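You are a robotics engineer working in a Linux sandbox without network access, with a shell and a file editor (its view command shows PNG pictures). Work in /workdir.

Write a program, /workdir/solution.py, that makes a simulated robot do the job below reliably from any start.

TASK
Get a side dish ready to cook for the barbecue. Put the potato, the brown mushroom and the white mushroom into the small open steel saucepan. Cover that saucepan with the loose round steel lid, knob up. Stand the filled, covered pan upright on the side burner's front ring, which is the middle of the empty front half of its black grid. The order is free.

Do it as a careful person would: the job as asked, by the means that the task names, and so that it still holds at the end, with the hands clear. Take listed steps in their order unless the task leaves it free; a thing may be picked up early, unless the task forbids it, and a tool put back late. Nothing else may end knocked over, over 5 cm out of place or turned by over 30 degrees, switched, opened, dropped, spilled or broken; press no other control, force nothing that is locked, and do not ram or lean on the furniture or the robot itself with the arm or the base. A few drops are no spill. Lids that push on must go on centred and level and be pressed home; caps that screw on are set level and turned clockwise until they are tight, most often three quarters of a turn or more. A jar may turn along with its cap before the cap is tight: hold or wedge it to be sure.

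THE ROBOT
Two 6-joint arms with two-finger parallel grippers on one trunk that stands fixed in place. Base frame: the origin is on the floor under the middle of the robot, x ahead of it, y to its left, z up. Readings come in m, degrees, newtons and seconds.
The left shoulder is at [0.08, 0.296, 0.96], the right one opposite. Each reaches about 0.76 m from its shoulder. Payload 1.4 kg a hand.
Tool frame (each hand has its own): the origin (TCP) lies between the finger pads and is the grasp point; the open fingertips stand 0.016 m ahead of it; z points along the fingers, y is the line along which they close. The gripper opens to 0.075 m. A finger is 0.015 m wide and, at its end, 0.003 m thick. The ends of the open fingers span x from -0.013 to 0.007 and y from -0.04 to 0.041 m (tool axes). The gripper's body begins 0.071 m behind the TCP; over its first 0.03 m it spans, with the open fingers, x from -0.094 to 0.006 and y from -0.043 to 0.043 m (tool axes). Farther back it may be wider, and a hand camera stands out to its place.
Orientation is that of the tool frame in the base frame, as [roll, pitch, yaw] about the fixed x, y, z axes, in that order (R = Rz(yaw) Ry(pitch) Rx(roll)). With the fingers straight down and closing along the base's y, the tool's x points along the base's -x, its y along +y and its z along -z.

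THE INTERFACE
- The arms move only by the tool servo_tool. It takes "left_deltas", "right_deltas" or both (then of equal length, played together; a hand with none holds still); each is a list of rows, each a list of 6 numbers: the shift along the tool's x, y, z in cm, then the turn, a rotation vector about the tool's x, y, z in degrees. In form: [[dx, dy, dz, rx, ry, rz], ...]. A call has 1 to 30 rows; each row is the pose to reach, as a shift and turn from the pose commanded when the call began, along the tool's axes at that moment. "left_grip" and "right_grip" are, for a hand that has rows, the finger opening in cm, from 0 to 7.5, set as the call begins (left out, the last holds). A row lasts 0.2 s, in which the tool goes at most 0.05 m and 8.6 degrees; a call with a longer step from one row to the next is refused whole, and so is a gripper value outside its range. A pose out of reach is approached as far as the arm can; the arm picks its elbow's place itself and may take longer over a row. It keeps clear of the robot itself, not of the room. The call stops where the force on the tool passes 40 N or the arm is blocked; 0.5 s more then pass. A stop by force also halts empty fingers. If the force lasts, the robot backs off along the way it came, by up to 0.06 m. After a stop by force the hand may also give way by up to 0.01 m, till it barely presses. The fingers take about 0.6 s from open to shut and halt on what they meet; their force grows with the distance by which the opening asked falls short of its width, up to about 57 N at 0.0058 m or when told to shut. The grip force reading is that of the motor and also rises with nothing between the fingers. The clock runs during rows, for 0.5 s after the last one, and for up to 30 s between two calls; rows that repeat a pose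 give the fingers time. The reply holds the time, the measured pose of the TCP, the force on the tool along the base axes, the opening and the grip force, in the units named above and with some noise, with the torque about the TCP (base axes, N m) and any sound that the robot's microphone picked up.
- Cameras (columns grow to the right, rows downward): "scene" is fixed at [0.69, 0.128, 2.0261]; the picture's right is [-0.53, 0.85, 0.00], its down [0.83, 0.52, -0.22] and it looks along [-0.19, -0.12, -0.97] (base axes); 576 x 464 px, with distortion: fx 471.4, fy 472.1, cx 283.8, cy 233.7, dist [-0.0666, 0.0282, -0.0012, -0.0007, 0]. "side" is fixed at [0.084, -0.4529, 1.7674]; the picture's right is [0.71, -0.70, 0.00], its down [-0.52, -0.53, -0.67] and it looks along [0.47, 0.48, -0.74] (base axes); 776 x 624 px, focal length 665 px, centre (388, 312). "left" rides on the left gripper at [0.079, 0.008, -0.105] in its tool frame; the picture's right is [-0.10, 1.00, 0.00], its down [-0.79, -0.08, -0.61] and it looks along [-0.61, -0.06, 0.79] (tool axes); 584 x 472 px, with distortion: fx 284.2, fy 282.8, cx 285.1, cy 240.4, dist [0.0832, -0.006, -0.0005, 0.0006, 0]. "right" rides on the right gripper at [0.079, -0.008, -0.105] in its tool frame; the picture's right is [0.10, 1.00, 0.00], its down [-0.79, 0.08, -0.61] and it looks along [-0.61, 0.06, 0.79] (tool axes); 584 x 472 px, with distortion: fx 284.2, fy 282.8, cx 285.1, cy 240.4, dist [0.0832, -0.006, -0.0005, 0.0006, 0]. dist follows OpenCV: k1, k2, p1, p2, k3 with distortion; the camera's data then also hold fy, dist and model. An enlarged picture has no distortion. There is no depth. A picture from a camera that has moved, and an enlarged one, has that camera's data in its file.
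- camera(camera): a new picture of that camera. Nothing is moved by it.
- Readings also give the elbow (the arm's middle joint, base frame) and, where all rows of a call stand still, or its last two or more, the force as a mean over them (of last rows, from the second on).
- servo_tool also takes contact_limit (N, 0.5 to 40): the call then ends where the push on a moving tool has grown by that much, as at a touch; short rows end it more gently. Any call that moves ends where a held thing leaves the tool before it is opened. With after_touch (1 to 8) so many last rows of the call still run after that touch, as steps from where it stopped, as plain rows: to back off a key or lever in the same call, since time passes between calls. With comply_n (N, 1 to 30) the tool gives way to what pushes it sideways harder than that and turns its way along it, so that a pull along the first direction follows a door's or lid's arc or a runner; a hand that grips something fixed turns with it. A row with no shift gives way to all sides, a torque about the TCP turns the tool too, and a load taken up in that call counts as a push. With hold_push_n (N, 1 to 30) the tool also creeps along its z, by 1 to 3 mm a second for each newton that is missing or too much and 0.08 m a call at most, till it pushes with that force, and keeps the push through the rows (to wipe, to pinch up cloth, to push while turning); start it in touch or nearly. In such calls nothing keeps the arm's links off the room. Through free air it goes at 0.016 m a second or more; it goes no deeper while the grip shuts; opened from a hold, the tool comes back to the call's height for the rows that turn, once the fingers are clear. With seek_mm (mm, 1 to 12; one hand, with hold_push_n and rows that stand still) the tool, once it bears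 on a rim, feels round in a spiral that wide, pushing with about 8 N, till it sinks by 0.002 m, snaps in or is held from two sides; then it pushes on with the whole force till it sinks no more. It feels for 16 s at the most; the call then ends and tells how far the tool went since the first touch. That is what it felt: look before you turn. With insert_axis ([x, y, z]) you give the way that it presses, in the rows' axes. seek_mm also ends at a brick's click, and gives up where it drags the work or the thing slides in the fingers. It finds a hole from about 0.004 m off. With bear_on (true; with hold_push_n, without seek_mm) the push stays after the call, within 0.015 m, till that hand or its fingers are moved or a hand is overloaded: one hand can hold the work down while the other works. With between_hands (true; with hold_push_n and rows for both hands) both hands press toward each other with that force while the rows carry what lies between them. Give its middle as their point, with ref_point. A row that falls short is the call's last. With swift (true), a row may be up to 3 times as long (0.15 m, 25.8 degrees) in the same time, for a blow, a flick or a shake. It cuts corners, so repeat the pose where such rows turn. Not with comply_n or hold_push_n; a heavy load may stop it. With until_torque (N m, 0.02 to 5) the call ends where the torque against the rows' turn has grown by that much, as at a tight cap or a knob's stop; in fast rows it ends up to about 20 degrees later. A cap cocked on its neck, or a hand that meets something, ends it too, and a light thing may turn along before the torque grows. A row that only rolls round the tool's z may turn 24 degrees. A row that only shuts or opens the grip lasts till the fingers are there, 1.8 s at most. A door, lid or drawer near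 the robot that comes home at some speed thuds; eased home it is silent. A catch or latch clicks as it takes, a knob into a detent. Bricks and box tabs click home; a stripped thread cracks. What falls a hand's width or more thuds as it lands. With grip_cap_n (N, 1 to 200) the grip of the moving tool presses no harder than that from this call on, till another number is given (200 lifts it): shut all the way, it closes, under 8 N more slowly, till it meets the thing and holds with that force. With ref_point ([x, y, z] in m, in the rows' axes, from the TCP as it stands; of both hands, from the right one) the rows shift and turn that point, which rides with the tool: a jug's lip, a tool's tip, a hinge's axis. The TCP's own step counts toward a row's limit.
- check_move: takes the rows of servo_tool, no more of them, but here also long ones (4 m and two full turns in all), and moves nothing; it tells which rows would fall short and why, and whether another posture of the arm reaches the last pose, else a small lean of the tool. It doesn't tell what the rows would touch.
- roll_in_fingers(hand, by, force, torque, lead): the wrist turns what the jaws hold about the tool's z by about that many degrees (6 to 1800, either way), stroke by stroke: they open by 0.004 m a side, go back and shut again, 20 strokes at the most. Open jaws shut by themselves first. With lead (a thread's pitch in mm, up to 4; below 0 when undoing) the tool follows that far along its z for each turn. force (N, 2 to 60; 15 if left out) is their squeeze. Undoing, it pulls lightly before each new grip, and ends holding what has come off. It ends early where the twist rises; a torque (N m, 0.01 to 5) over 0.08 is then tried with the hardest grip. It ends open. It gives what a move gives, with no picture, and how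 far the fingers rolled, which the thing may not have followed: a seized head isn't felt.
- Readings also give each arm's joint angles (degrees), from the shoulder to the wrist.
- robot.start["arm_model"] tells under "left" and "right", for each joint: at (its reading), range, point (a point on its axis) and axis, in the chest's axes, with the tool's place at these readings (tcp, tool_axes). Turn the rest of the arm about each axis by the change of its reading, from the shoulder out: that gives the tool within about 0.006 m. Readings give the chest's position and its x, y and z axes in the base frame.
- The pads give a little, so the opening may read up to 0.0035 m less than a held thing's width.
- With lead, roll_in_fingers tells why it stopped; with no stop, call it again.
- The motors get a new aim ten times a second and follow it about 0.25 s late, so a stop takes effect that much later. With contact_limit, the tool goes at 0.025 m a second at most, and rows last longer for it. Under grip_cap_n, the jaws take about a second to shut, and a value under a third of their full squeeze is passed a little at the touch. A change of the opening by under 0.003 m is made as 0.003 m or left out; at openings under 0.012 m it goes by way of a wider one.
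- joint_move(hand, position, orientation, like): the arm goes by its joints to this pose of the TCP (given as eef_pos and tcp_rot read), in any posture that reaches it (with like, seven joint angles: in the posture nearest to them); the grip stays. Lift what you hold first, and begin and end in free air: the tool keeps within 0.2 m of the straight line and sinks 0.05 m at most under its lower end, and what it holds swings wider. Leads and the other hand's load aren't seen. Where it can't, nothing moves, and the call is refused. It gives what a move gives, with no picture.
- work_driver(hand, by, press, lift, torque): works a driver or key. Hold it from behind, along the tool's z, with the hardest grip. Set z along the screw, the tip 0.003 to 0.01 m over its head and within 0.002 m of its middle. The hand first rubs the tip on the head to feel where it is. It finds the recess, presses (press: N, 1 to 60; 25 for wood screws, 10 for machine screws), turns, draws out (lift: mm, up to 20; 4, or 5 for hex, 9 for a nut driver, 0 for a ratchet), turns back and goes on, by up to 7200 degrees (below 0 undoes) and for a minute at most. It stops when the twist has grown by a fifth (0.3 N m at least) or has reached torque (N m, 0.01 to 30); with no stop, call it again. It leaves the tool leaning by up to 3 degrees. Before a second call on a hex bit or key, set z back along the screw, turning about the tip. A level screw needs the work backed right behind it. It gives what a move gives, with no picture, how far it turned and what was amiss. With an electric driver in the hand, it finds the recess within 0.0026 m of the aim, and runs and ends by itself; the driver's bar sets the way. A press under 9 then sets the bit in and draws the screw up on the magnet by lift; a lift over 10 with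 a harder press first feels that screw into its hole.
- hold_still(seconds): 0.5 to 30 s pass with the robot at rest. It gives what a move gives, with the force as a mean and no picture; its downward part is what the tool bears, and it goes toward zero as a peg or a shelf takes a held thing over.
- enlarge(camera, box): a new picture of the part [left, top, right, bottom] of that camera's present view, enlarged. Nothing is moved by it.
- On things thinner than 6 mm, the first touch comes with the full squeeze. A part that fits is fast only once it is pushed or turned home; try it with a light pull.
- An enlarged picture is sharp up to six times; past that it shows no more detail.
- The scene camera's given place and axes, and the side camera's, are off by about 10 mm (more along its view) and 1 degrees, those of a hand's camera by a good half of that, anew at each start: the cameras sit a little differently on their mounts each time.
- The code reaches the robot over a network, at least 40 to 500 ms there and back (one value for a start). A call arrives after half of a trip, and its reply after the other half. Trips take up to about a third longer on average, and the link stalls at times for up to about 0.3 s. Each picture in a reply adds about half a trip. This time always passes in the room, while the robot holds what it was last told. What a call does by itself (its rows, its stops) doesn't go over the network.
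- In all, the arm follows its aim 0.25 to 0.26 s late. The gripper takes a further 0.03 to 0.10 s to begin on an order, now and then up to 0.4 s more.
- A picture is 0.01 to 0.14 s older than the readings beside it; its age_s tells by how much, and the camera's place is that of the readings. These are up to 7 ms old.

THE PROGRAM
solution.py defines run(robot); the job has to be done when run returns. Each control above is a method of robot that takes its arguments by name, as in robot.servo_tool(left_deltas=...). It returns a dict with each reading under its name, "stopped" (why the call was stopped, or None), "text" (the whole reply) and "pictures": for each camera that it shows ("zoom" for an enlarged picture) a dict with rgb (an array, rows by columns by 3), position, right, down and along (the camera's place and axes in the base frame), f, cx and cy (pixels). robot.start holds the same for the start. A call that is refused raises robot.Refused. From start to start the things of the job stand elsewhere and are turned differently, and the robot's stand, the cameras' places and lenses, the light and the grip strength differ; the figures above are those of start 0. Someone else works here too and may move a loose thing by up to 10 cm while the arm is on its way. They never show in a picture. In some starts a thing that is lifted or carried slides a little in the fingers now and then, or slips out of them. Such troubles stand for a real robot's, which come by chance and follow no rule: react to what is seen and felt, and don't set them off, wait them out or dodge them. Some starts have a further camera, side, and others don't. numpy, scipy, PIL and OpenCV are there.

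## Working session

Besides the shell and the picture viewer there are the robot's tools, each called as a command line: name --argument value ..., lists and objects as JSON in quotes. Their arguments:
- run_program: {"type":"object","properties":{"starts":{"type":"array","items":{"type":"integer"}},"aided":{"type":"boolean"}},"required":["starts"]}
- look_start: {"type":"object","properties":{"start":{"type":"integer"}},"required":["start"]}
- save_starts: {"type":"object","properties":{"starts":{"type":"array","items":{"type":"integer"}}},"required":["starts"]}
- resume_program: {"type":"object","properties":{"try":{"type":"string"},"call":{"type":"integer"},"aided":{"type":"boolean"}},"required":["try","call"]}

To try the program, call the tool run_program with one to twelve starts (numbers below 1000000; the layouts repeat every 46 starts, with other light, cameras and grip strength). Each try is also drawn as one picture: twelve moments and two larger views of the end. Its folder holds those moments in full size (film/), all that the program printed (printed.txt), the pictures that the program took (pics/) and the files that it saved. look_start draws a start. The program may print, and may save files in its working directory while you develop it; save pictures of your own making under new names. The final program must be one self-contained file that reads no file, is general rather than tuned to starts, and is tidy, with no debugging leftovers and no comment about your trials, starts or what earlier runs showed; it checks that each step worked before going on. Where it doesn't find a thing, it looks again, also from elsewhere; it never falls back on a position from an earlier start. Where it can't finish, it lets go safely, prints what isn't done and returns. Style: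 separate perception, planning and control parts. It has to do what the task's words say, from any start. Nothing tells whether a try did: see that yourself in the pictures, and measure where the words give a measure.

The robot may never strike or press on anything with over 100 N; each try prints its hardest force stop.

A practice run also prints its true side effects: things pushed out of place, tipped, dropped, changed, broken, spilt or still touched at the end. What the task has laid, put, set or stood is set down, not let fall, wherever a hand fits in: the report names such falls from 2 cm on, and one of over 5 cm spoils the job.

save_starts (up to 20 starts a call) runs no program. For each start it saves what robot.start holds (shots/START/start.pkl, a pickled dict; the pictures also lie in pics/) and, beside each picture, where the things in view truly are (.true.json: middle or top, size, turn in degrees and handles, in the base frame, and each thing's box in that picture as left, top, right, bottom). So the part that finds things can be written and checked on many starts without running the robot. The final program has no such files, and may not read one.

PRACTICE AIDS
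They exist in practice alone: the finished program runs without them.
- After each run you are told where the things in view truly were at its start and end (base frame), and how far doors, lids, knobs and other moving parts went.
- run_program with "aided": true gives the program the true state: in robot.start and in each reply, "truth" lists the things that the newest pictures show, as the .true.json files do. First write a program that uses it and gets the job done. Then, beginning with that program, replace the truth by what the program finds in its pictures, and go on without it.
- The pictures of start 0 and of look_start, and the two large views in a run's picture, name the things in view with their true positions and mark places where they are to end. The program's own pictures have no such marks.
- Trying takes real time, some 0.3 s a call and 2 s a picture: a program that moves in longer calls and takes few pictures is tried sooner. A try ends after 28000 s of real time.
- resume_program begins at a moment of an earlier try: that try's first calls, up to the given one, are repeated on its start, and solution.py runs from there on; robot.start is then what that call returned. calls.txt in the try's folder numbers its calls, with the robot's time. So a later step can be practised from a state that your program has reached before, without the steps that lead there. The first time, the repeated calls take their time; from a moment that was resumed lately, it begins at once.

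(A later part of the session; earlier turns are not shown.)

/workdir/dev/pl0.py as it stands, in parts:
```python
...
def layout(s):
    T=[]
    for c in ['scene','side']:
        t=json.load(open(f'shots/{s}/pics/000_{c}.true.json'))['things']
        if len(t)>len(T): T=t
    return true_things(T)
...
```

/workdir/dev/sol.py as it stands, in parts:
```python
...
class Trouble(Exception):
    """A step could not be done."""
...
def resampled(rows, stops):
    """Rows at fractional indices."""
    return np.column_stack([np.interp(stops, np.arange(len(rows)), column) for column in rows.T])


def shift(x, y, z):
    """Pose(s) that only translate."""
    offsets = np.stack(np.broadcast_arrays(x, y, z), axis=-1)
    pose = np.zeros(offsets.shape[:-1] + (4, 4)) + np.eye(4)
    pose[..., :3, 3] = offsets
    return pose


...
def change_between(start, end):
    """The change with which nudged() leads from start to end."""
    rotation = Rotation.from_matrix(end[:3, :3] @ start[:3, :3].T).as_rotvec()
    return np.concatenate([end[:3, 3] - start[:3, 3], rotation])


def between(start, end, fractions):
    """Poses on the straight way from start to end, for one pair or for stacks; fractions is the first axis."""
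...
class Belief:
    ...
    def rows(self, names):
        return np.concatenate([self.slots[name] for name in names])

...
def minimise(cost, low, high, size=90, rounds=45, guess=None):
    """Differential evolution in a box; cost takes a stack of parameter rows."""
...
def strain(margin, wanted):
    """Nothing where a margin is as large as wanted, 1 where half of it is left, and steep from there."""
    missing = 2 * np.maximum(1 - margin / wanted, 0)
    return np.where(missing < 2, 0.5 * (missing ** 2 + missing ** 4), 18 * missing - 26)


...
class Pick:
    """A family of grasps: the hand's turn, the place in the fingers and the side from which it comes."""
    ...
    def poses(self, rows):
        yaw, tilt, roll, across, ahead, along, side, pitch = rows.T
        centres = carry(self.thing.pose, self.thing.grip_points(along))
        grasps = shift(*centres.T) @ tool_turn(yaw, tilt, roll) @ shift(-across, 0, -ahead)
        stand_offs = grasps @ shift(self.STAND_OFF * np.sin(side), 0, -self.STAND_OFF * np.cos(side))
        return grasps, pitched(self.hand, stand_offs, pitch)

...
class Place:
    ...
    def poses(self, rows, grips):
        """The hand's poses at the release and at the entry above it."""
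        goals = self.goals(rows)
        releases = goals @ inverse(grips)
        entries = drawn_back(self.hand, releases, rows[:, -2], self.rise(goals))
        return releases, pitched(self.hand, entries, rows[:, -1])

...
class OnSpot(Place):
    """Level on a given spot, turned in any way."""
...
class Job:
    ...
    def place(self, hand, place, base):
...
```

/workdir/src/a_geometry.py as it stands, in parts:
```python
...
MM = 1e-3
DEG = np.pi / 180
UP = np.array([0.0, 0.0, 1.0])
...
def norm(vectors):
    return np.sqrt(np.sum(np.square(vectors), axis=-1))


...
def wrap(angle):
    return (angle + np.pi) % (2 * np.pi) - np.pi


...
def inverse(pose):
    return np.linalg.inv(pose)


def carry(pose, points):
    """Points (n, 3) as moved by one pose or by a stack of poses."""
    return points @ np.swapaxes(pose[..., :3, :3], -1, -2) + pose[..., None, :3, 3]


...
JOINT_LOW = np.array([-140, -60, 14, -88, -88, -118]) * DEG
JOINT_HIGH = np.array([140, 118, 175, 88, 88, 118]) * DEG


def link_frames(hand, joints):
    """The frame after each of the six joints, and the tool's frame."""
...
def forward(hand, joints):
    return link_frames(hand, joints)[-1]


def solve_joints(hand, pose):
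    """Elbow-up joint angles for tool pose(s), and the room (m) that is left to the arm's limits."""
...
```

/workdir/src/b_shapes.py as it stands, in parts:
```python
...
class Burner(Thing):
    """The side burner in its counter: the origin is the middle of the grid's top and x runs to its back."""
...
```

```bash
cd /workdir; cat src/e_planning.py src/f_control.py src/g_job.py
```

```text
# ----------------------------------------------------------------------------------------------
# Planning: grasps, placements and ways that the arms can reach and that touch nothing
# ----------------------------------------------------------------------------------------------

def minimise(cost, low, high, size=90, rounds=45, guess=None):
    """Differential evolution in a box; cost takes a stack of parameter rows."""
    random = np.random.default_rng(0)
    pool = random.uniform(low, high, (8 * size, len(low)))
    if guess is not None:
        pool = guess + np.linspace(0, 1, len(pool))[:, None] * (pool - guess)
    costs = cost(pool)
    for _ in range(rounds):
        order = np.argsort(costs)[:size]
        pool, costs = pool[order], costs[order]
        leader, first, second = (pool[random.integers(n, size=size)] for n in (size // 5, size, size))
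        trial = pool + random.uniform(0.3, 0.9, (size, 1)) * (leader - pool + first - second)
        trial = np.clip(np.where(random.random(pool.shape) < 0.9, trial, pool), low, high)
        trial_costs = cost(trial)
        pool = np.where((trial_costs < costs)[:, None], trial, pool)
        costs = np.minimum(trial_costs, costs)
    return pool[np.argmin(costs)], costs.min()


def strain(margin, wanted):
    """Nothing where a margin is as large as wanted, 1 where half of it is left, and steep from there."""
    missing = 2 * np.maximum(1 - margin / wanted, 0)
    return np.where(missing < 2, 0.5 * (missing ** 2 + missing ** 4), 18 * missing - 26)


def clearance(points, obstacles, radii=0.0):
    """The smallest gap between each set of balls and the obstacles."""
    gaps = np.full(points.shape[:-1], 0.06)
    for thing in obstacles:
        near = norm(points - thing.position) < thing.extent + 0.06
        gaps[near] = np.minimum(gaps[near], thing.distance(points[near]))
    return (gaps - radii).min(axis=-1)


def arm_strain(hand, poses, opening, obstacles, finger_gap=6 * MM, body_gap=14 * MM):
    """Strains (..., 3) of reach, of the fingers' clearance and of the clearance of the rest of the arm."""
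    joints, room = solve_joints(hand, poses)
    fingers = Gripper.finger_points(opening)
    body, body_radii = Gripper.body_balls()
    arm, arm_radii = arm_balls(hand, joints)
    rest = clearance(np.concatenate([carry(poses, body), arm], axis=-2), obstacles, np.r_[body_radii, arm_radii])
    return np.stack([strain(room, 10 * MM), strain(clearance(carry(poses, fingers), obstacles), finger_gap),
                     strain(rest, body_gap)], axis=-1)


def passage_cost(hand, inner, outer, opening, obstacles, load=None, grip=None):
    """The cost of the straight passage between a pose at a thing and one away from it, for stacks of both."""
    poses = between(inner, outer, (0, 0.25, 0.55, 1))
    cost = arm_strain(hand, poses, opening, obstacles).sum(axis=-1)
    if load is not None:
        wanted = np.array([2, 4, 5, 10])[:, None] * MM
        cost += strain(clearance(carry(poses @ grip, load.hull), obstacles), wanted)
    return 0.5 * cost.max(axis=0) + 0.5 * cost[0]


def pitched(hand, poses, angle):
    """The poses turned about their own origins so that the fingers point farther out from the arm's base."""
    ray = poses[..., :3, 3] - ARM_BASE[hand]
    facing = turn("z", np.arctan2(ray[..., 1], ray[..., 0]))
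    result = facing @ turn("y", -angle) @ np.swapaxes(facing, -1, -2) @ poses
    result[..., :3, 3] = poses[..., :3, 3]
    return result


def drawn_back(hand, poses, back, up):
    ray = unit((poses[..., :3, 3] - ARM_BASE[hand]) * [1, 1, 0])
    return shift(-back * ray[..., 0], -back * ray[..., 1], up) @ poses


class Pick:
    """A family of grasps: the hand's turn, the place in the fingers and the side from which it comes."""
    STAND_OFF = 0.06

    def __init__(self, hand, thing, obstacles):
        self.hand, self.thing, self.obstacles = hand, thing, obstacles
        self.opening = min(thing.width + 0.02, Gripper.WIDE)
        self.low = np.array([-110 * DEG, 0, -118 * DEG, -7 * MM, -12 * MM, 0, -50 * DEG, 0])
        self.high = np.array([110 * DEG, 100 * DEG, 118 * DEG, 0, 6 * MM, 1, 30 * DEG, 25 * DEG])

    def poses(self, rows):
        yaw, tilt, roll, across, ahead, along, side, pitch = rows.T
        centres = carry(self.thing.pose, self.thing.grip_points(along))
        grasps = shift(*centres.T) @ tool_turn(yaw, tilt, roll) @ shift(-across, 0, -ahead)
        stand_offs = grasps @ shift(self.STAND_OFF * np.sin(side), 0, -self.STAND_OFF * np.cos(side))
        return grasps, pitched(self.hand, stand_offs, pitch)

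    def cost(self, rows):
        grasps, stand_offs = self.poses(rows)
        _, _, _, across, ahead, _, side, pitch = rows.T
        manner = ((across + 4 * MM) / (6 * MM)) ** 2 + ((ahead + 3 * MM) / (12 * MM)) ** 2 + 0.3 * side ** 2 + pitch ** 2
        return (manner + self.thing.grip_cost(inverse(self.thing.pose) @ grasps)
                + passage_cost(self.hand, grasps, stand_offs, self.opening, self.obstacles + [self.thing]))


class Place:
    """A family of placements about a spot: subclasses give the thing's poses and their merit."""

    def __init__(self, hand, thing, obstacles):
        self.hand, self.thing, self.obstacles = hand, thing, obstacles
        self.opening = min(thing.width + 0.01, Gripper.WIDE)

    def poses(self, rows, grips):
        """The hand's poses at the release and at the entry above it."""
        goals = self.goals(rows)
        releases = goals @ inverse(grips)
        entries = drawn_back(self.hand, releases, rows[:, -2], self.rise(goals))
        return releases, pitched(self.hand, entries, rows[:, -1])

    def rise(self, goals):
        return 0.035

    def cost(self, rows, grips):
        releases, entries = self.poses(rows, grips)
        manner = (rows[:, -2] / 0.1) ** 2 + rows[:, -1] ** 2
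        return (manner + self.goal_cost(self.goals(rows))
                + passage_cost(self.hand, releases, entries, self.opening, self.obstacles, self.thing, grips))


class IntoPan(Place):
    """As deep in the pan as the hand can go, leaving room for what is still to come."""

    def __init__(self, hand, thing, obstacles, pan, contents, more_to_come):
        super().__init__(hand, thing, obstacles)
        self.pan, self.contents, self.more_to_come = pan, contents, more_to_come
        self.floor = pan.position[2] + pan.FLOOR + thing.rest_height
        self.low = np.array([-0.042, -0.042, 0, -np.pi, -40 * DEG, -40 * DEG, 0, 0])
        self.high = np.array([0.042, 0.042, 0.06, np.pi, 40 * DEG, 40 * DEG, 0.06, 30 * DEG])

    def goals(self, rows):
        x, y, height, yaw, roll, pitch = rows[:, :6].T
        place = shift(x + self.pan.position[0], y + self.pan.position[1], self.floor + height)
        return place @ turn("z", yaw) @ turn("y", pitch) @ turn("x", roll)

    def rise(self, goals):
        return self.floor + self.pan.HEIGHT + 0.012 - goals[:, 2, 3]

    def goal_cost(self, goals):
        cost = ((goals[:, 2, 3] - self.floor) / 0.014) ** 2 + (lean(goals) / (40 * DEG)) ** 2
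        return cost


class OnSpot(Place):
    """Level on a given spot, turned in any way."""

    def __init__(self, hand, thing, obstacles, spot):
        super().__init__(hand, thing, obstacles)
        self.spot = spot + 3 * MM * UP
        self.low, self.high = np.array([-2 * np.pi, 0, 0]), np.array([2 * np.pi, 0.03, 0])

    def goals(self, rows):
        return shift(*self.spot) @ turn("z", rows[:, 0])

    def goal_cost(self, goals):
        return 0.0


def plan_transfer(pick, place):
    """The best grasp together with its placement: the cost, the grasp and its stand-off."""
    split = len(pick.low)

    def cost(rows):
        grips = inverse(pick.poses(rows[:, :split])[0]) @ pick.thing.pose
        return pick.cost(rows[:, :split]) + place.cost(rows[:, split:], grips)

    best, least = minimise(cost, np.r_[pick.low, place.low], np.r_[pick.high, place.high], rounds=100)
    grasps, stand_offs = pick.poses(best[None, :split])
    return least, grasps[0], stand_offs[0]


def plan_placement(place, grip):
    """The best placement of a thing that is held: the cost, the release pose and the entry above it."""
    best, least = minimise(lambda rows: place.cost(rows, grip), place.low, place.high, size=60, rounds=50)
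    releases, entries = place.poses(best[None], grip)
    return least, releases[0], entries[0]


def plan_way(hand, start, end, opening, obstacles, load=None, grip=None):
    """Poses from start to end: a straight line in the joints, bowed so as to keep clear of things."""
    first, last = solve_joints(hand, np.array([start, end]))[0]

    def ways(rows, count):
        part = np.linspace(0, 1, count)[:, None, None]
        bows = np.sin(np.pi * part) * rows[:, :6] + 0.5 * np.sin(2 * np.pi * part) * rows[:, 6:]
        return first + part * (last - first) + bows

    def cost(rows):
        joints = ways(rows, 16)[1:-1]
        poses = forward(hand, joints)
        total = arm_strain(hand, poses, opening, obstacles, 16 * MM, 22 * MM).sum(axis=-1)
        total += strain(joints[..., 2] - JOINT_LOW[2], 10 * DEG)
        if load is not None:
            total += strain(clearance(carry(poses @ grip, load.hull), obstacles), 18 * MM)
            total += load.stays_level * (lean(poses @ grip) / (6 * DEG)) ** 2
        return total.max(axis=0) + total.mean(axis=0) + np.sum(rows ** 2, axis=1)

    best = np.zeros(12)
    least = cost(best[None])[0]
    if least > 0.2:
        reach = np.tile([15, 25, 30, 30, 20, 25], 2) * DEG
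        best, least = minimise(cost, -reach, reach, size=40, rounds=35, guess=best)
    return least, forward(hand, ways(best[None], 40)[:, 0])


# ----------------------------------------------------------------------------------------------
# Control: an arm that follows poses, allowing for its joint errors, friction and sag
# ----------------------------------------------------------------------------------------------

class Arm:
    """Joints are as read; with offsets added they are the true ones, and bias is what the command adds."""
    USUAL_SAG = np.array([0, 1.0, -0.5, 1.0, 0, 0]) * DEG

    def __init__(self, robot, hand):
        self.robot, self.hand = robot, hand
        self.offsets, self.bias = self.USUAL_SAG, np.zeros(6)
        self.load = self.grip = None
        self.note(robot.start)
        self.command = self.joints

    def note(self, reply):
        self.reading = shift(*reply[f"{self.hand}_eef_pos"])
        self.reading[:3, :3] = Rotation.from_euler("xyz", reply[f"{self.hand}_tcp_rot"], degrees=True).as_matrix()
        self.joints = solve_joints(self.hand, self.reading)[0]
        self.opening = reply[f"{self.hand}_gripper_width"]
        self.force = np.array(reply[f"{self.hand}_ft_force"])

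    @property
    def pose(self):
        return forward(self.hand, self.joints + self.offsets)

    def send(self, commands, opening=None, **options):
        """One call that runs through joint commands; returns whether it got to the last one."""
        poses = forward(self.hand, commands)
        relative = inverse(forward(self.hand, self.command)) @ poses
        turns = Rotation.from_matrix(relative[:, :3, :3]).as_rotvec(degrees=True)
        options[f"{self.hand}_deltas"] = np.column_stack([100 * relative[:, :3, 3], turns]).tolist()
        if opening is not None:
            options[f"{self.hand}_grip"] = float(np.clip(100 * opening, 0, 7.5))
        reply = self.robot.servo_tool(**options)
        self.note(reply)
        completed = not reply["stopped"] and "out of reach" not in reply["text"]
        if completed:
            self.command = commands[-1]
        else:
            way = resampled(np.vstack([self.command, commands]), np.arange(0, len(commands), 0.05))
            lag = forward(self.hand, way - self.bias)[:, :3, 3] - self.reading[:3, 3]
            self.command = way[np.argmin(norm(lag))]
        return completed

    def follow(self, poses, speed=0.15, **options):
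        """Moves smoothly through true poses at up to that speed; returns whether nothing stopped it."""
        way = solve_joints(self.hand, poses)[0] - self.offsets + self.bias
        way += np.linspace(1, 0, len(way))[:, None] * (self.command - way[0])
        way = np.clip(way, JOINT_LOW + 1.5 * DEG, JOINT_HIGH - 1.5 * DEG)
        frames = forward(self.hand, way)
        steps = np.array([change_between(*pair) for pair in zip(frames, frames[1:])])
        rows = np.r_[0, np.cumsum(np.maximum(norm(steps[:, :3]), 0.25 * norm(steps[:, 3:])) / (0.2 * speed) + 1e-6)]
        calls = int(np.ceil(rows[-1] / 18))
        count = int(np.ceil(np.pi / 2 * rows[-1] / calls)) + 1
        eased = (1 - np.cos(np.pi * np.arange(1, count + 1) / count)) / 2
        for call in range(calls):
            stops = np.interp((call + eased) / calls * rows[-1], rows, np.arange(len(way)))
            if not self.send(resampled(way, stops), **options):
                return False
        return True

    def move(self, pose, speed=0.06, **options):
        return self.follow(between(self.pose, pose, np.linspace(0, 1, 12)), speed, **options)

    def settle(self, pose, tolerance=2 * MM, tries=3):
        """Raises or lowers the command until the hand rests at the pose."""
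        for _ in range(tries):
            error = change_between(self.pose, pose)
            if max(norm(error[:3]), 0.1 * norm(error[3:])) < tolerance:
                break
            self.bias = (self.command - self.joints) + 0.2 * (self.joints + self.offsets - solve_joints(self.hand, pose)[0])
            self.move(pose, 0.03)

    def set_fingers(self, opening, force=200.0):
        self.send(np.array([self.command] * 2), opening, grip_cap_n=force)

    def anchor(self):
        """Makes the robot's commanded pose equal to the one kept here."""
        pose = forward(self.hand, self.command)
        angles = Rotation.from_matrix(pose[:3, :3]).as_euler("xyz", degrees=True)
        self.note(self.robot.joint_move(hand=self.hand, position=pose[:3, 3].tolist(), orientation=angles.tolist()))


# ----------------------------------------------------------------------------------------------
# The job
# ----------------------------------------------------------------------------------------------

SQUEEZE = {"potato": 25.0, "brown mushroom": 6.0, "white mushroom": 6.0, "lid": 200.0, "saucepan": 200.0}


class Job:
    def __init__(self, robot):
        self.arms = {hand: Arm(robot, hand) for hand in HANDS}
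        self.world = World(robot, self.arms)

    def park_pose(self, hand):
        side = 1 if hand == "left" else -1
        return forward(hand, np.array([12 * side, -25, 85, 70, 0, 0]) * DEG)

    def wake(self, hand):
        """Brings a hand up from below the counter's edge and calibrates its camera."""
        arm = self.arms[hand]
        if arm.pose[2, 3] < 0.97:
            arm.move(drawn_back(hand, arm.pose, 0.02, 0.985 - arm.pose[2, 3]), 0.12)
        arm.follow(plan_way(hand, arm.pose, self.park_pose(hand), Gripper.WIDE, [])[1])
        arm.anchor()

    def travel(self, hand, pose, speed=0.15):
        arm = self.arms[hand]
        load = self.world.things.get(arm.load)
        cost, way = plan_way(hand, arm.pose, pose, round(arm.opening, 2), self.world.obstacles(), load, arm.grip)
        print("way", round(cost, 1))
        if not arm.follow(way, speed):
            raise Trouble(f"the {hand} arm was stopped on its way")

    def park(self, hand):
        self.arms[hand].bias = np.zeros(6)
        self.travel(hand, self.park_pose(hand))

    def look(self, hand):
        return self.world.look(hand, [name for name, thing in self.world.things.items() if thing.pose is not None])

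    def grasp(self, hand, pick, grasp, stand_off):
        arm, world, name = self.arms[hand], self.world, pick.thing.name
        relative = inverse(pick.thing.pose) @ between(stand_off, grasp, (0, 0.55, 1))
        arm.set_fingers(pick.opening)
        self.travel(hand, stand_off)
        self.look(hand)
        for k in (0, 1):
            arm.move(world[name].pose @ relative[k])
            arm.settle(world[name].pose @ relative[k])
            self.look(hand)
        arm.move(world[name].pose @ relative[2], 0.04)
        arm.settle(world[name].pose @ relative[2])
        self.look(hand)
        arm.set_fingers(0, SQUEEZE[name])
        arm.grip = inverse(arm.pose) @ world[name].pose
        arm.load = name
        world.belief.reset(name, spread(3, 3, 6, 6))

    def lift(self, hand, height):
        arm = self.arms[hand]
        target = raised(arm.pose, height)
        options = [pitched(hand, target, angle * DEG) for angle in (0, 4, 8, 12, 16)]
        target = next((pose for pose in options if solve_joints(hand, pose)[1] > 5 * MM), options[-1])
        arm.move(target)
        return target

    def place(self, hand, place, base):
        arm, world, name = self.arms[hand], self.world, self.arms[hand].load
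        cost, release, entry = plan_placement(place, arm.grip)
        print("placement", round(cost, 1))
        relative = inverse(world[base].pose) @ between(entry, release, (0, 0.55, 1)) @ arm.grip
        self.travel(hand, entry, 0.1)
        self.look(hand)
        for k in (0, 1, 2):
            target = world[base].pose @ relative[k] @ inverse(arm.grip)
            arm.move(target, 0.04)
            arm.settle(target)
            self.look(hand)
        pose = world[name].pose
        arm.set_fingers(place.opening)
        arm.load = None
        world.put(name, pose, spread(5, 5, 5, 5))
        arm.bias = np.zeros(6)
        arm.move(arm.pose @ inverse(release) @ entry)
```

```bash
cd /workdir; cat dev/wrap.py dev/util.py dev/pl0.py dev/build.py; cat runs/008_start0/solution.py; cat solution.py
```

```text
"""Logging wrapper for development runs."""
import sys,pickle,traceback,time; sys.path.insert(0,'/workdir/dev')
import sol
from util import *
class Spy:
    def __init__(s,robot): s.r=robot; s.start=robot.start; s.Refused=robot.Refused; s.log=[('start',{},robot.start)]; s.truth=robot.start.get('truth'); s.last=dict(robot.start)
    def __getattr__(s,name):
        def call(**k):
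            o=getattr(s.r,name)(**k); s.log.append((name,k,o)); s.last.update(o)
            if o.get('truth'): s.truth=o['truth']
            if o.get('stopped'): print('STOP',len(s.log)-1,o['stopped'][:90])
            if name=='servo_tool' and 'out of reach' in o['text']: print('REACH',len(s.log)-1,o['text'][o['text'].find('out of reach')-20:][:150])
            for key in o:
                if 'sound' in key or 'heard' in key: print('SOUND',len(s.log)-1,key,o[key])
            return o
        return call
SPY=[None]; FITS=[]
_look=sol.World.look; _search=sol.OutlineFit.search
def search(self,*a,**k):
    r=_search(self,*a,**k); FITS.append((self,r)); del FITS[:-1]; return r
sol.OutlineFit.search=search
def overlay(f,r):
    im=dots(f.picture,f.linearise(f.mean)[0],.8,(0,0,255)) if len(f.linearise(f.mean)[0]) else f.picture.rgb[...,::-1].copy()
    return dots(f.picture,f.linearise(r.parameters)[0],im=im)
def look(self,hand,names,*a,**k):
    arm=self.arms[hand]; before={n:inverse(arm.pose)@self[n].pose for n in names}; grip=arm.grip
    keep={}
    def s2(f,*a,**k):
        r=_search(f,*a,**k); keep['im']=overlay(f,r); keep['r']=r; return r
    sol.OutlineFit.search=s2
    try: out=_look(self,hand,names,*a,**k)
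    finally: sol.OutlineFit.search=search
    n=len(SPY[0].log)-1; cv2.imwrite('look_%03d.jpg'%n,keep['im'][::-1,::-1]); r=keep['r']
    near=min([m for m in names if m!=arm.load and m!='side burner'] or names,key=lambda m:norm(before[m][:3,3]))
    print('look',n,' '.join('%s%d/%d'%(m[0] if m!='side burner' else 'G',s*100,c) for m,s,c in zip(names,r.support,r.seen) if c>5),'d',near[0],(((inverse(arm.pose)@self[near].pose)[:3,3]-before[near][:3,3])/MM).round().astype(int),
          ('held %s'%(change_between(grip,arm.grip)/U6).round().astype(int)) if arm.load else '')
    return out
sol.World.look=look
def guarded(robot,body):
    SPY[0]=spy=Spy(robot); t0=time.process_time()
    try: body(spy)
    except Exception: traceback.print_exc(file=sys.stdout)
    finally:
        print('cpu',round(time.process_time()-t0),'clock',spy.last['clock'],'calls',len(spy.log)); pickle.dump(spy.log,open('log.pkl','wb'))
def snap(spy,name,cam,point,half=.16):
    pic=Picture(spy.start['pictures'][cam]); u=pic.project(np.array([point]))[0]; h=half*pic.focal[0]/norm(point-pic.pose[:3,3])
    box=[int(max(0,u[0]-h)),int(max(0,u[1]-h)),int(min(pic.size[0],u[0]+h)),int(min(pic.size[1],u[1]+h))]
    cv2.imwrite('snap_%03d_%s.jpg'%(len(spy.log),name),spy.enlarge(camera=cam,box=box)['pictures']['zoom']['rgb'][...,::-1])
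def tell(spy,*names):
    for t in spy.truth:
        if any(t['name']==n for n in names): print('  truth',t['name'],t['centre'],'yaw',t['yaw'],'tilt',t['tilt'],t['foot_top_z'])
import sys,pickle; sys.path.insert(0,'/workdir/dev')
from sol import *
from montage import montage
np.set_printoptions(precision=2,suppress=True,linewidth=170)
U6=np.r_[[MM]*3,[DEG]*3]
def rd(d,h):
    T=shift(*d[h+'_eef_pos']); T[:3,:3]=Rotation.from_euler('xyz',d[h+'_tcp_rot'],degrees=True).as_matrix(); return T
def true_things(T):
    W=make_things(); out={}; ms=[t for t in T if t['name']=='mushroom']
    for t in T:
        n=t['name']
        if n=='potato': out[n]=W[n].resting(*t['centre'][:2],t['yaw']*DEG)
        if n=='small saucepan lid': out['lid']=W['lid'].resting(*t['centre'][:2])
        if n=='small saucepan':
            y=t['yaw']*DEG; out['saucepan']=W['saucepan'].resting(t['centre'][0]-.093*np.cos(y),t['centre'][1]-.093*np.sin(y),y)
        if n=='front ring':
            y=(t['yaw']+90)*DEG; c=t['top']-turn('z',y)[:3,:3]@[-.1747,-.010,0]; out['side burner']=W['side burner'].resting(*c[:2],y)
    ms.sort(key=lambda t:t['centre'][0])
    for t,n in zip(ms,['brown mushroom','white mushroom']): out[n]=W[n].resting(*t['centre'][:2])
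    return out
def dots(pic,px,gamma=1.0,col=(0,255,0),im=None):
    if im is None: im=(255*(pic.rgb[...,::-1]/255.)**gamma).astype(np.uint8).copy()
    for u in px:
        if np.abs(u).max()<3000: cv2.circle(im,(int(round(u[0])),int(round(u[1]))),1,col,-1)
    return im
from util import *
import json,time
def layout(s):
    T=[]
    for c in ['scene','side']:
        t=json.load(open(f'shots/{s}/pics/000_{c}.true.json'))['things']
        if len(t)>len(T): T=t
    return true_things(T)
def grasp(c,P): return shift(*c)@tool_turn(P[:,0],P[:,1],P[:,2])@shift(-P[:,3],0,-P[:,4])
LOW=np.array([-2,0,-2.1,-8*MM,-10*MM]);HIGH=np.array([2,1.5,2.1,0,9*MM])
def report(h,G,op,obs):
    q,room=solve_joints(h,G); b,r=Gripper.body_balls()
    return 'room %.0f fing %.0f body %.0f bank %.0f'%(room/MM,clearance(carry(G,Gripper.finger_points(op)),obs)/MM,clearance(carry(G,b),obs,r)/MM,np.arcsin(G[2,1])/DEG)
if __name__=='__main__':
  for s in range(36):
    W=layout(s); t0=time.time(); out=[]
    for name,op in (('potato',.075),('lid',.05)):
        th=W[name]; c=th.position+(UP*.034 if name=='lid' else 0); obs=[t for t in W.values() if name=='potato' or t.name!='potato']
        def cost(P):
            G=grasp(c,P); return arm_strain('right',G,op,obs).sum(-1)+(np.arcsin(G[:,2,1])/(30*DEG))**2+((P[:,4]+.002)/.015)**2
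        P,k=minimise(cost,LOW,HIGH); G=grasp(c,P[None])[0]
        out.append('%s r%.2f %5.1f %s %s'%(name[0],norm(c[:2]-ARM_BASE['right'][:2]),k,(P[:3]/DEG).round(),report('right',G,op,obs)))
    print(s,' | '.join(out),round(time.time()-t0,1))
import glob
open('/workdir/dev/sol.py','w').write(''.join(open(f).read() for f in sorted(glob.glob('/workdir/src/*.py'))))
import sys; sys.path.insert(0,'/workdir/dev')
from wrap import *
def body(r):
    job=Job(r); W=job.world
    for n,t in true_things(r.truth).items(): W.put(n,t.pose,spread(1,.5,.2,1))
    for h in HANDS:
        print('mount',W.calibrate_mount(h,Picture(r.start['pictures'][h]))); job.wake(h)
    def transfer(h,name,mk,base):
        obs=W.obstacles(name); pick=Pick(h,W[name],obs); k,G,A=plan_transfer(pick,mk(h,W[name],obs)); print('==',name,round(k,1))
        job.grasp(h,pick,G,A); arm=job.arms[h]
        print('grasp err',(change_between(W[name].pose@inverse(pick.thing.pose)@G,arm.pose)/U6).round(1),'width',arm.opening,r.last[h+'_grip_force'])
        T=job.lift(h,.04); print('lift err',(change_between(T,arm.pose)/U6).round(1),arm.force,r.last[h+'_wrist_torque']); arm.settle(T,4*MM)
        print('lift err',(change_between(T,arm.pose)/U6).round(1),arm.force)
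        snap(r,'lift','side',arm.pose[:3,3]); tell(r,{'lid':'small saucepan lid','saucepan':'small saucepan'}.get(name,name.split()[-1])); job.look(h)
        job.place(h,mk(h,W[name],W.obstacles()),base); job.park(h)
        snap(r,'done','scene',W['saucepan'].position); tell(r,{'lid':'small saucepan lid','saucepan':'small saucepan'}.get(name,name.split()[-1]))
    transfer('right','potato',lambda h,t,o:IntoPan(h,t,o,W['saucepan'],[],True),'saucepan')
    W.things['potato'].pose=None
    transfer('right','lid',lambda h,t,o:OnSpot(h,t,o,W['saucepan'].position+.084*UP),'saucepan')
    W.things['lid'].pose=None
    transfer('left','saucepan',lambda h,t,o:OnSpot(h,t,o,carry(W['side burner'].pose,Burner.FRONT_RING[None])[0]),'side burner')
def run(robot): guarded(robot,body)
import sys; sys.path.insert(0,'/workdir/dev')
from wrap import *
def body(r):
    h='left'; arm=Arm(r,h); arm.offsets=np.zeros(6)
    arm.command=arm.joints-np.array([0,-.8,-.5,-.5,-.3,1.3])*DEG
    P0=arm.pose; q0=arm.joints
    def show(tag): print(tag,r.last['clock'],'moved',(change_between(P0,arm.pose)/U6).round(1),'err',(change_between(forward(h,arm.command),arm.pose)/U6).round(1),'dq',((arm.joints-arm.command)/DEG).round(1),arm.force,r.last['left_wrist_torque'],arm.opening)
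    def go(q,n=8,hold=0,**k):
        s=(1-np.cos(np.pi*np.arange(1,n+1)/n))/2; rows=arm.command+s[:,None]*(q-arm.command); rows=np.vstack([rows]+[rows[-1:]]*hold)
        ok=arm.send(rows,**k)
        if not ok: show('was'); arm.command=arm.joints
        return ok
    full=np.array([0,3.8,2.1,12.2,1.8,.6])*DEG
    up=solve_joints(h,raised(P0,.03))[0]
    for f in (.6,.7,.8,.85,.9,.95,1,1.1):
        ok=go(up-f*full,10,6); show(f)
        if not ok: break
    r.camera(camera='side'); tell(r,'small saucepan')
    ok=go(up-1.2*full,10,20); show('big'); 
    ok=go(up-1.2*full,4,20,swift=True); show('swift')
    ok=go(up-1.2*full,10,20,comply_n=30); show('comply')
    r.camera(camera='side'); tell(r,'small saucepan')
def run(robot): guarded(robot,body)
```

View /workdir/start0/pics/000_scene.png

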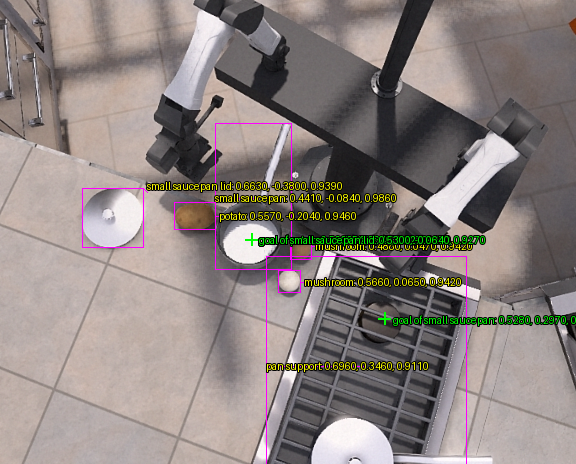

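View /workdir/start0/pics/000_side.png

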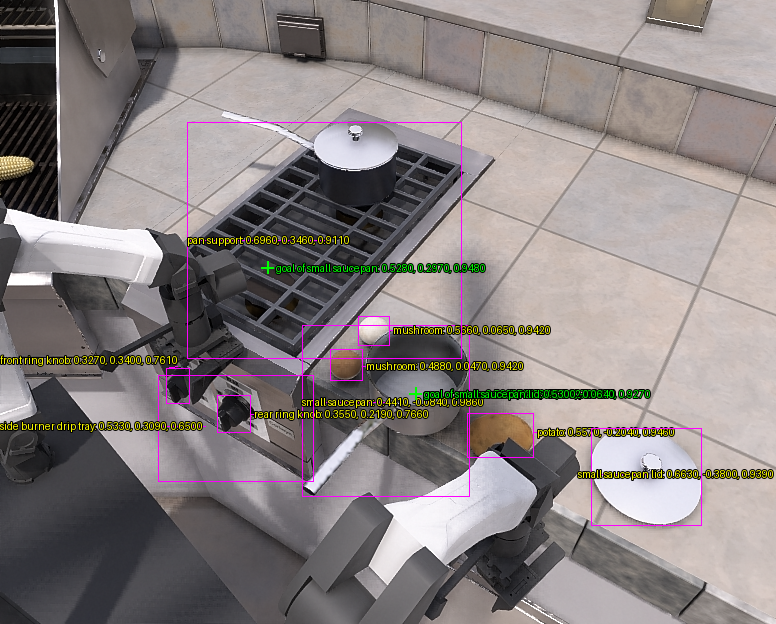

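```bash
cd /workdir; cat >> src/a_geometry.py <<'EOF'


def sag(hand, joints, point, weight):
    """How far each joint gives under a weight (N) that hangs at a point of the tool's frame."""
    frames = link_frames(hand, joints)
    centre = carry(frames[-1], point[..., None, :])[..., 0, :]
    torques = [np.sum(frame[..., :3, :3] @ axis * np.cross(weight * UP, centre - frame[..., :3, 3]), axis=-1)
               for frame, axis in zip(frames, JOINT_AXES)]
    return np.stack(torques, axis=-1) / JOINT_STIFFNESS
EOF
python3 - <<'EOF'
p='/workdir/src/a_geometry.py'; s=open(p).read()
s=s.replace("JOINT_HIGH = np.array([140, 118, 175, 88, 88, 118]) * DEG\n","JOINT_HIGH = np.array([140, 118, 175, 88, 88, 118]) * DEG\nJOINT_AXES = np.array([[0, 0, 1], [0, 1, 0], [0, 1, 0], [0, 1, 0], [-1, 0, 0], [0, 0, 1]])\nJOINT_STIFFNESS = np.array([80, 80, 80, 10, 10, 10])\n")
open(p,'w').write(s)
EOF
python3 dev/build.py
cat > dev/pl2.py <<'EOF'
from pl0 import *
def droop(h,T,grips,w=8.5):
    q=solve_joints(h,T)[0]; pt=carry(grips,np.array([[.01,0,.045]]))[...,0,:]
    dq=sag(h,q,pt,w); return norm(forward(h,q-dq)[...,:3,3]-T[...,:3,3]),dq
for s in [0,1,2,3,5,10,15,22,32]:
  W=layout(s); pan=W['saucepan']; obs=[W['side burner']]
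  for h in ['left']:
    pick=Pick(h,pan,obs); place=OnSpot(h,pan,obs,carry(W['side burner'].pose,Burner.FRONT_RING[None])[0]); n=len(pick.low)
    def cost(rows):
        G=pick.poses(rows[:,:n])[0]; grips=inverse(G)@pan.pose; R=place.poses(rows[:,n:],grips)[0]
        return pick.cost(rows[:,:n])+place.cost(rows[:,n:],grips)+strain(.085-droop(h,G,grips)[0],.035)+strain(.085-droop(h,R,grips)[0],.035)
    b,k=minimise(cost,np.r_[pick.low,place.low],np.r_[pick.high,place.high],rounds=100)
    G=pick.poses(b[None,:n])[0]; grips=inverse(G)@pan.pose; R=place.poses(b[None,n:],grips)[0]
    print(s,h,round(k,1),'ytr',(b[:3]/DEG).round(),'along',round(b[5],2),'q',(solve_joints(h,G)[0][0]/DEG).round(),(solve_joints(h,R)[0][0]/DEG).round(),'droop',(droop(h,G,grips)[0]/MM).round(),(droop(h,R,grips)[0]/MM).round(),(droop(h,G,grips)[1][0]/DEG).round(),'yaw',round(wrap(b[n])/DEG))
EOF
python3 dev/pl2.py
```

```text
0 left 5.3 ytr [ -83.   83. -114.] along 1.0 q [ -32.   26.  115.  -41.  -50. -106.] [ 17.   3. 130. -11. -78. -82.] droop [73.] [35.] [ 0.  3.  3. 12.  1. -5.] yaw -147
1 left 1.7 ytr [ -95.   88. -117.] along 0.71 q [ -19.   35.  107.  -43.  -76. -108.] [   7.   69.   36.   -3.  -79. -105.] droop [45.] [64.] [ 0.  3.  2.  9.  2. -3.] yaw 171
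2 left 2.2 ytr [ -76.   89. -115.] along 0.99 q [ -25.   22.  130.  -60.  -51. -113.] [  23.    5.  143.  -54.  -66. -111.] droop [65.] [43.] [ 0.  3.  3. 12.  0. -5.] yaw -135
3 left 2.8 ytr [ -77.   87. -114.] along 1.0 q [ -20.   32.  111.  -49.  -57. -110.] [  21.   18.  123.  -43.  -71. -107.] droop [68.] [46.] [ 0.  4.  3. 12.  0. -5.] yaw -140
5 left 1.6 ytr [ -72.   88. -115.] along 0.81 q [ -18.   26.  126.  -59.  -54. -113.] [  28.   16.  131.  -51.  -72. -110.] droop [64.] [40.] [ 0.  3.  3. 12.  0. -4.] yaw -140
10 left 3.8 ytr [ -81.   83. -114.] along 1.0 q [ -26.   28.  112.  -37.  -54. -104.] [ 19.   9. 125. -18. -73. -89.] droop [70.] [41.] [ 0.  3.  3. 12.  1. -5.] yaw -142
15 left 5.3 ytr [ -83.   83. -114.] along 1.0 q [ -32.   26.  115.  -41.  -50. -106.] [ 17.   3. 130. -11. -78. -82.] droop [73.] [35.] [ 0.  3.  3. 12.  1. -5.] yaw -147
22 left 3.8 ytr [ -81.   83. -114.] along 1.0 q [ -26.   28.  112.  -37.  -54. -104.] [ 19.   9. 125. -18. -73. -89.] droop [70.] [41.] [ 0.  3.  3. 12.  1. -5.] yaw -142
32 left 1.7 ytr [ -95.   88. -117.] along 0.71 q [ -19.   35.  107.  -43.  -76. -108.] [   7.   69.   36.   -3.  -79. -105.] droop [45.] [64.] [ 0.  3.  2.  9.  2. -3.] yaw 171
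```

```bash
cd /workdir; cat > src/f_control.py <<'EOF'


# ----------------------------------------------------------------------------------------------
# Control: an arm that follows poses, allowing for its joint errors, friction and sag
# ----------------------------------------------------------------------------------------------

class Arm:
    """Joints are as read; with offsets added they are the true ones, and bias is what the command adds."""
    USUAL_OFFSETS = np.array([0, 1.0, -0.5, 1.0, 0, 0]) * DEG
    MOST_ROWS = 30

    def __init__(self, robot, hand):
        self.robot, self.hand = robot, hand
        self.offsets, self.bias = self.USUAL_OFFSETS, np.zeros(6)
        self.load = self.grip = None
        self.weight, self.weight_point = 0.0, np.zeros(3)
        self.note(robot.start)
        self.command = self.joints

    def note(self, reply):
        self.reading = shift(*reply[f"{self.hand}_eef_pos"])
        self.reading[:3, :3] = Rotation.from_euler("xyz", reply[f"{self.hand}_tcp_rot"], degrees=True).as_matrix()
        self.joints = solve_joints(self.hand, self.reading)[0]
        self.opening = reply[f"{self.hand}_gripper_width"]

    @property
    def pose(self):
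        return forward(self.hand, self.joints + self.offsets)

    def commands_for(self, poses):
        joints = solve_joints(self.hand, poses)[0] - self.offsets
        commands = joints - sag(self.hand, joints, self.weight_point, self.weight) + self.bias
        return np.clip(commands, JOINT_LOW + 1.5 * DEG, JOINT_HIGH - 1.5 * DEG)

    def send(self, commands, opening=None, **options):
        """One call that runs through joint commands."""
        relative = inverse(forward(self.hand, self.command)) @ forward(self.hand, commands)
        turns = Rotation.from_matrix(relative[:, :3, :3]).as_rotvec(degrees=True)
        options[f"{self.hand}_deltas"] = np.column_stack([100 * relative[:, :3, 3], turns]).tolist()
        if opening is not None:
            options[f"{self.hand}_grip"] = float(np.clip(100 * opening, 0, 7.5))
        reply = self.robot.servo_tool(**options)
        self.note(reply)
        if reply["stopped"] or "out of reach" in reply["text"]:
            self.command = self.joints
            raise Trouble(f"the {self.hand} arm was stopped")
        self.command = commands[-1]

    def follow(self, poses, speed=0.15, at_once=False):
        """Moves smoothly through true poses at up to that speed, or at once: in a single call."""
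        way = np.vstack([np.linspace(self.command, self.commands_for(poses[0]), 8), self.commands_for(poses[1:])])
        frames = forward(self.hand, way)
        steps = np.array([change_between(*pair) for pair in zip(frames, frames[1:])])
        rows = np.r_[0, np.cumsum(np.maximum(norm(steps[:, :3]), 0.25 * norm(steps[:, 3:])) / (0.2 * speed) + 1e-6)]
        calls = 1 if at_once else int(np.ceil(rows[-1] / 22))
        count = min(int(np.ceil(1.25 * rows[-1] / calls)) + 2, self.MOST_ROWS)
        paces = np.minimum(np.minimum(np.arange(count), np.arange(count)[::-1]) + 0.7, 0.2 * count + 1)
        for call in range(calls):
            stops = (call + np.cumsum(paces) / paces.sum()) / calls * rows[-1]
            self.send(resampled(way, np.interp(stops, rows, np.arange(len(way)))))

    def move(self, pose, speed=0.06):
        self.follow(between(self.pose, pose, np.linspace(0, 1, 12)), speed)

    def settle(self, pose, tolerance=2 * MM, tries=3):
        """Adds to the command until the hand rests at the pose."""
        for _ in range(tries):
            error = change_between(self.pose, pose)
            if max(norm(error[:3]), 0.1 * norm(error[3:])) < tolerance:
                break
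            missing = solve_joints(self.hand, pose)[0] - self.joints - self.offsets
            self.bias = self.bias + self.command + 0.8 * missing - self.commands_for(pose)
            self.send(np.linspace(self.command, self.commands_for(pose), 4)[1:])

    def set_fingers(self, opening, force=200.0):
        self.send(np.array([self.command] * 2), opening, grip_cap_n=force)

    def anchor(self):
        """Makes the robot's commanded pose equal to the one kept here."""
        pose = forward(self.hand, self.command)
        angles = Rotation.from_matrix(pose[:3, :3]).as_euler("xyz", degrees=True)
        self.note(self.robot.joint_move(hand=self.hand, position=pose[:3, 3].tolist(), orientation=angles.tolist()))
EOF
python3 - <<'EOF'
import pickle
L=pickle.load(open('/workdir/runs/008_start0/log.pkl','rb'))
print(L[30][0],L[30][2]['text'])
for i,(n,k,o) in enumerate(L):
    if 'left_grip' in k or 'right_grip' in k: print(i,{a:b for a,b in k.items() if 'deltas' not in a},o['clock'],o['left_gripper_width'],o['right_gripper_width'])
import json
for t in L[0][2]['truth']: print(t)
EOF
sed -n 78,84p runs/008_start0/calls.txt | cut -c1-150; ls runs/008_start0
```

```text
servo_tool clock: 59.9
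left_eef_pos: [0.3001, 0.3504, 1.1881]
left_tcp_rot: [-179.8, 51.2, -167.9]
left_ft_force: [1.1, -0.5, 0.3]
left_wrist_torque: [-0.05, 0.03, 0.01]
left_gripper_width: 0.075
left_grip_force: 0.0
left_joint angles: [-11.9, -25.9, 0.0, 85.6, 69.1, 89.9, 0.1]
left_elbow: [-0.033, 0.2799, 1.1971]
right_eef_pos: [0.5381, -0.0634, 1.0363]
right_tcp_rot: [-165.0, 38.6, -122.3]
right_ft_force: [-2.3, -0.8, -2.5]
right_wrist_torque: [-0.1, 0.1, 0.04]
right_gripper_width: 0.0639
right_grip_force: 21.1
right_joint angles: [26.6, 32.6, 0.0, 56.6, 50.0, 84.9, -23.9]
right_elbow: [0.2048, -0.2271, 1.182]
right joints allow a turn about the tool's z of: [140.0, -90.0]
chest position: [0.0, 0.0001, 0.96]
chest axes: [[1.0, 0.0, 0.0], [0.0, 1.0, 0.0], [0.0, 0.0, 1.0]]
7 {'grip_cap_n': 200.0, 'right_grip': 7.5} 21.1 0.075 0.075
20 {'grip_cap_n': 25.0, 'right_grip': 0.0} 40.3 0.075 0.0639
40 {'grip_cap_n': 200.0, 'right_grip': 7.3} 72.7 0.075 0.0729
44 {'grip_cap_n': 200.0, 'right_grip': 4.8} 89.3 0.075 0.0479
55 {'grip_cap_n': 200.0, 'right_grip': 0.0} 108.1 0.075 0.0269
77 {'grip_cap_n': 200.0, 'right_grip': 3.8} 143.5 0.075 0.0377
81 {'grip_cap_n': 200.0, 'left_grip': 3.6000000000000005} 157.2 0.036 0.0377
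94 {'grip_cap_n': 200.0, 'left_grip': 0.0} 178.5 0.0153 0.0377
{'name': 'mushroom', 'centre': [0.488, 0.047, 0.942], 'size': [0.05, 0.05, 0.044], 'yaw': -45.0, 'tilt': 0, 'foot_top_z': [0.92, 0.964]}
{'name': 'small saucepan', 'centre': [0.441, -0.084, 0.986], 'size': [0.33, 0.144, 0.132], 'yaw': -167.0, 'tilt': 0, 'foot_top_z': [0.92, 1.052], 'handles': [[0.34, -0.108, 1.034]]}
{'name': 'mushroom', 'centre': [0.566, 0.065, 0.942], 'size': [0.05, 0.05, 0.044], 'yaw': -45.0, 'tilt': 0, 'foot_top_z': [0.92, 0.964]}
{'name': 'potato', 'centre': [0.557, -0.204, 0.946], 'size': [0.091, 0.065, 0.053], 'yaw': -45.0, 'tilt': 0, 'foot_top_z': [0.92, 0.973]}
{'name': 'small saucepan lid', 'centre': [0.663, -0.38, 0.939], 'size': [0.148, 0.148, 0.039], 'yaw': -9.0, 'tilt': 0, 'foot_top_z': [0.92, 0.959], 'handles': [[0.663, -0.38, 0.954]]}
{'name': 'front ring', 'top': [0.528, 0.297, 0.948], 'size': [0.2, 0.2], 'yaw': -77.0}
{'name': 'side burner igniter button', 'centre': [0.355, 0.283, 0.828], 'moves': 'slides', 'axis': [0.97, 0.22, 0.0], 'now': -0.0, 'shut_open': [0.0, 0.005]}
{'name': 'rear ring knob', 'centre': [0.355, 0.219, 0.766], 'handles': [[0.342, 0.216, 0.766]], 'moves': 'turns', 'axis': [-0.97, -0.22, 0.0], 'pivot': [0.378, 0.224, 0.766], 'now': 0.0, 'shut_open': [0.0, 180.0]}
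{'name': 'front ring knob', 'centre': [0.327, 0.34, 0.761], 'handles': [[0.314, 0.337, 0.761]], 'moves': 'turns', 'axis': [-0.97, -0.22, 0.0], 'pivot': [0.35, 0.345, 0.761], 'now': 0.0, 'shut_open': [0.0, 180.0]}
{'name': 'side burner drip tray', 'centre': [0.533, 0.309, 0.65], 'handles': [[0.361, 0.269, 0.632]], 'moves': 'slides', 'axis': [-0.97, -0.22, 0.0], 'now': 0.0, 'shut_open': [0.0, 0.36]}
{'name': 'pan support', 'centre': [0.696, 0.346, 0.911], 'size': [0.31, 0.57, 0.074], 'yaw': -77.0, 'tilt': 0, 'foot_top_z': [0.874, 0.948]}
78 145.4 s servo_tool
79 152.0 s servo_tool
80 152.1 s enlarge
81 157.2 s servo_tool
82 164.6 s servo_tool
83 164.7 s camera
84 166.6 s servo_tool
calls.txt
film
film.png
log.pkl
look_009.jpg
look_013.jpg
look_016.jpg
look_019.jpg
look_024.jpg
look_027.jpg
look_031.jpg
look_034.jpg
look_039.jpg
look_046.jpg
look_049.jpg
look_052.jpg
look_054.jpg
look_060.jpg
look_063.jpg
look_068.jpg
look_071.jpg
look_076.jpg
look_083.jpg
look_085.jpg
look_088.jpg
look_093.jpg
look_100.jpg
pics
printed.txt
snap_023_lift.jpg
snap_043_done.jpg
snap_059_lift.jpg
snap_080_done.jpg
snap_099_lift.jpg
solution.py
```

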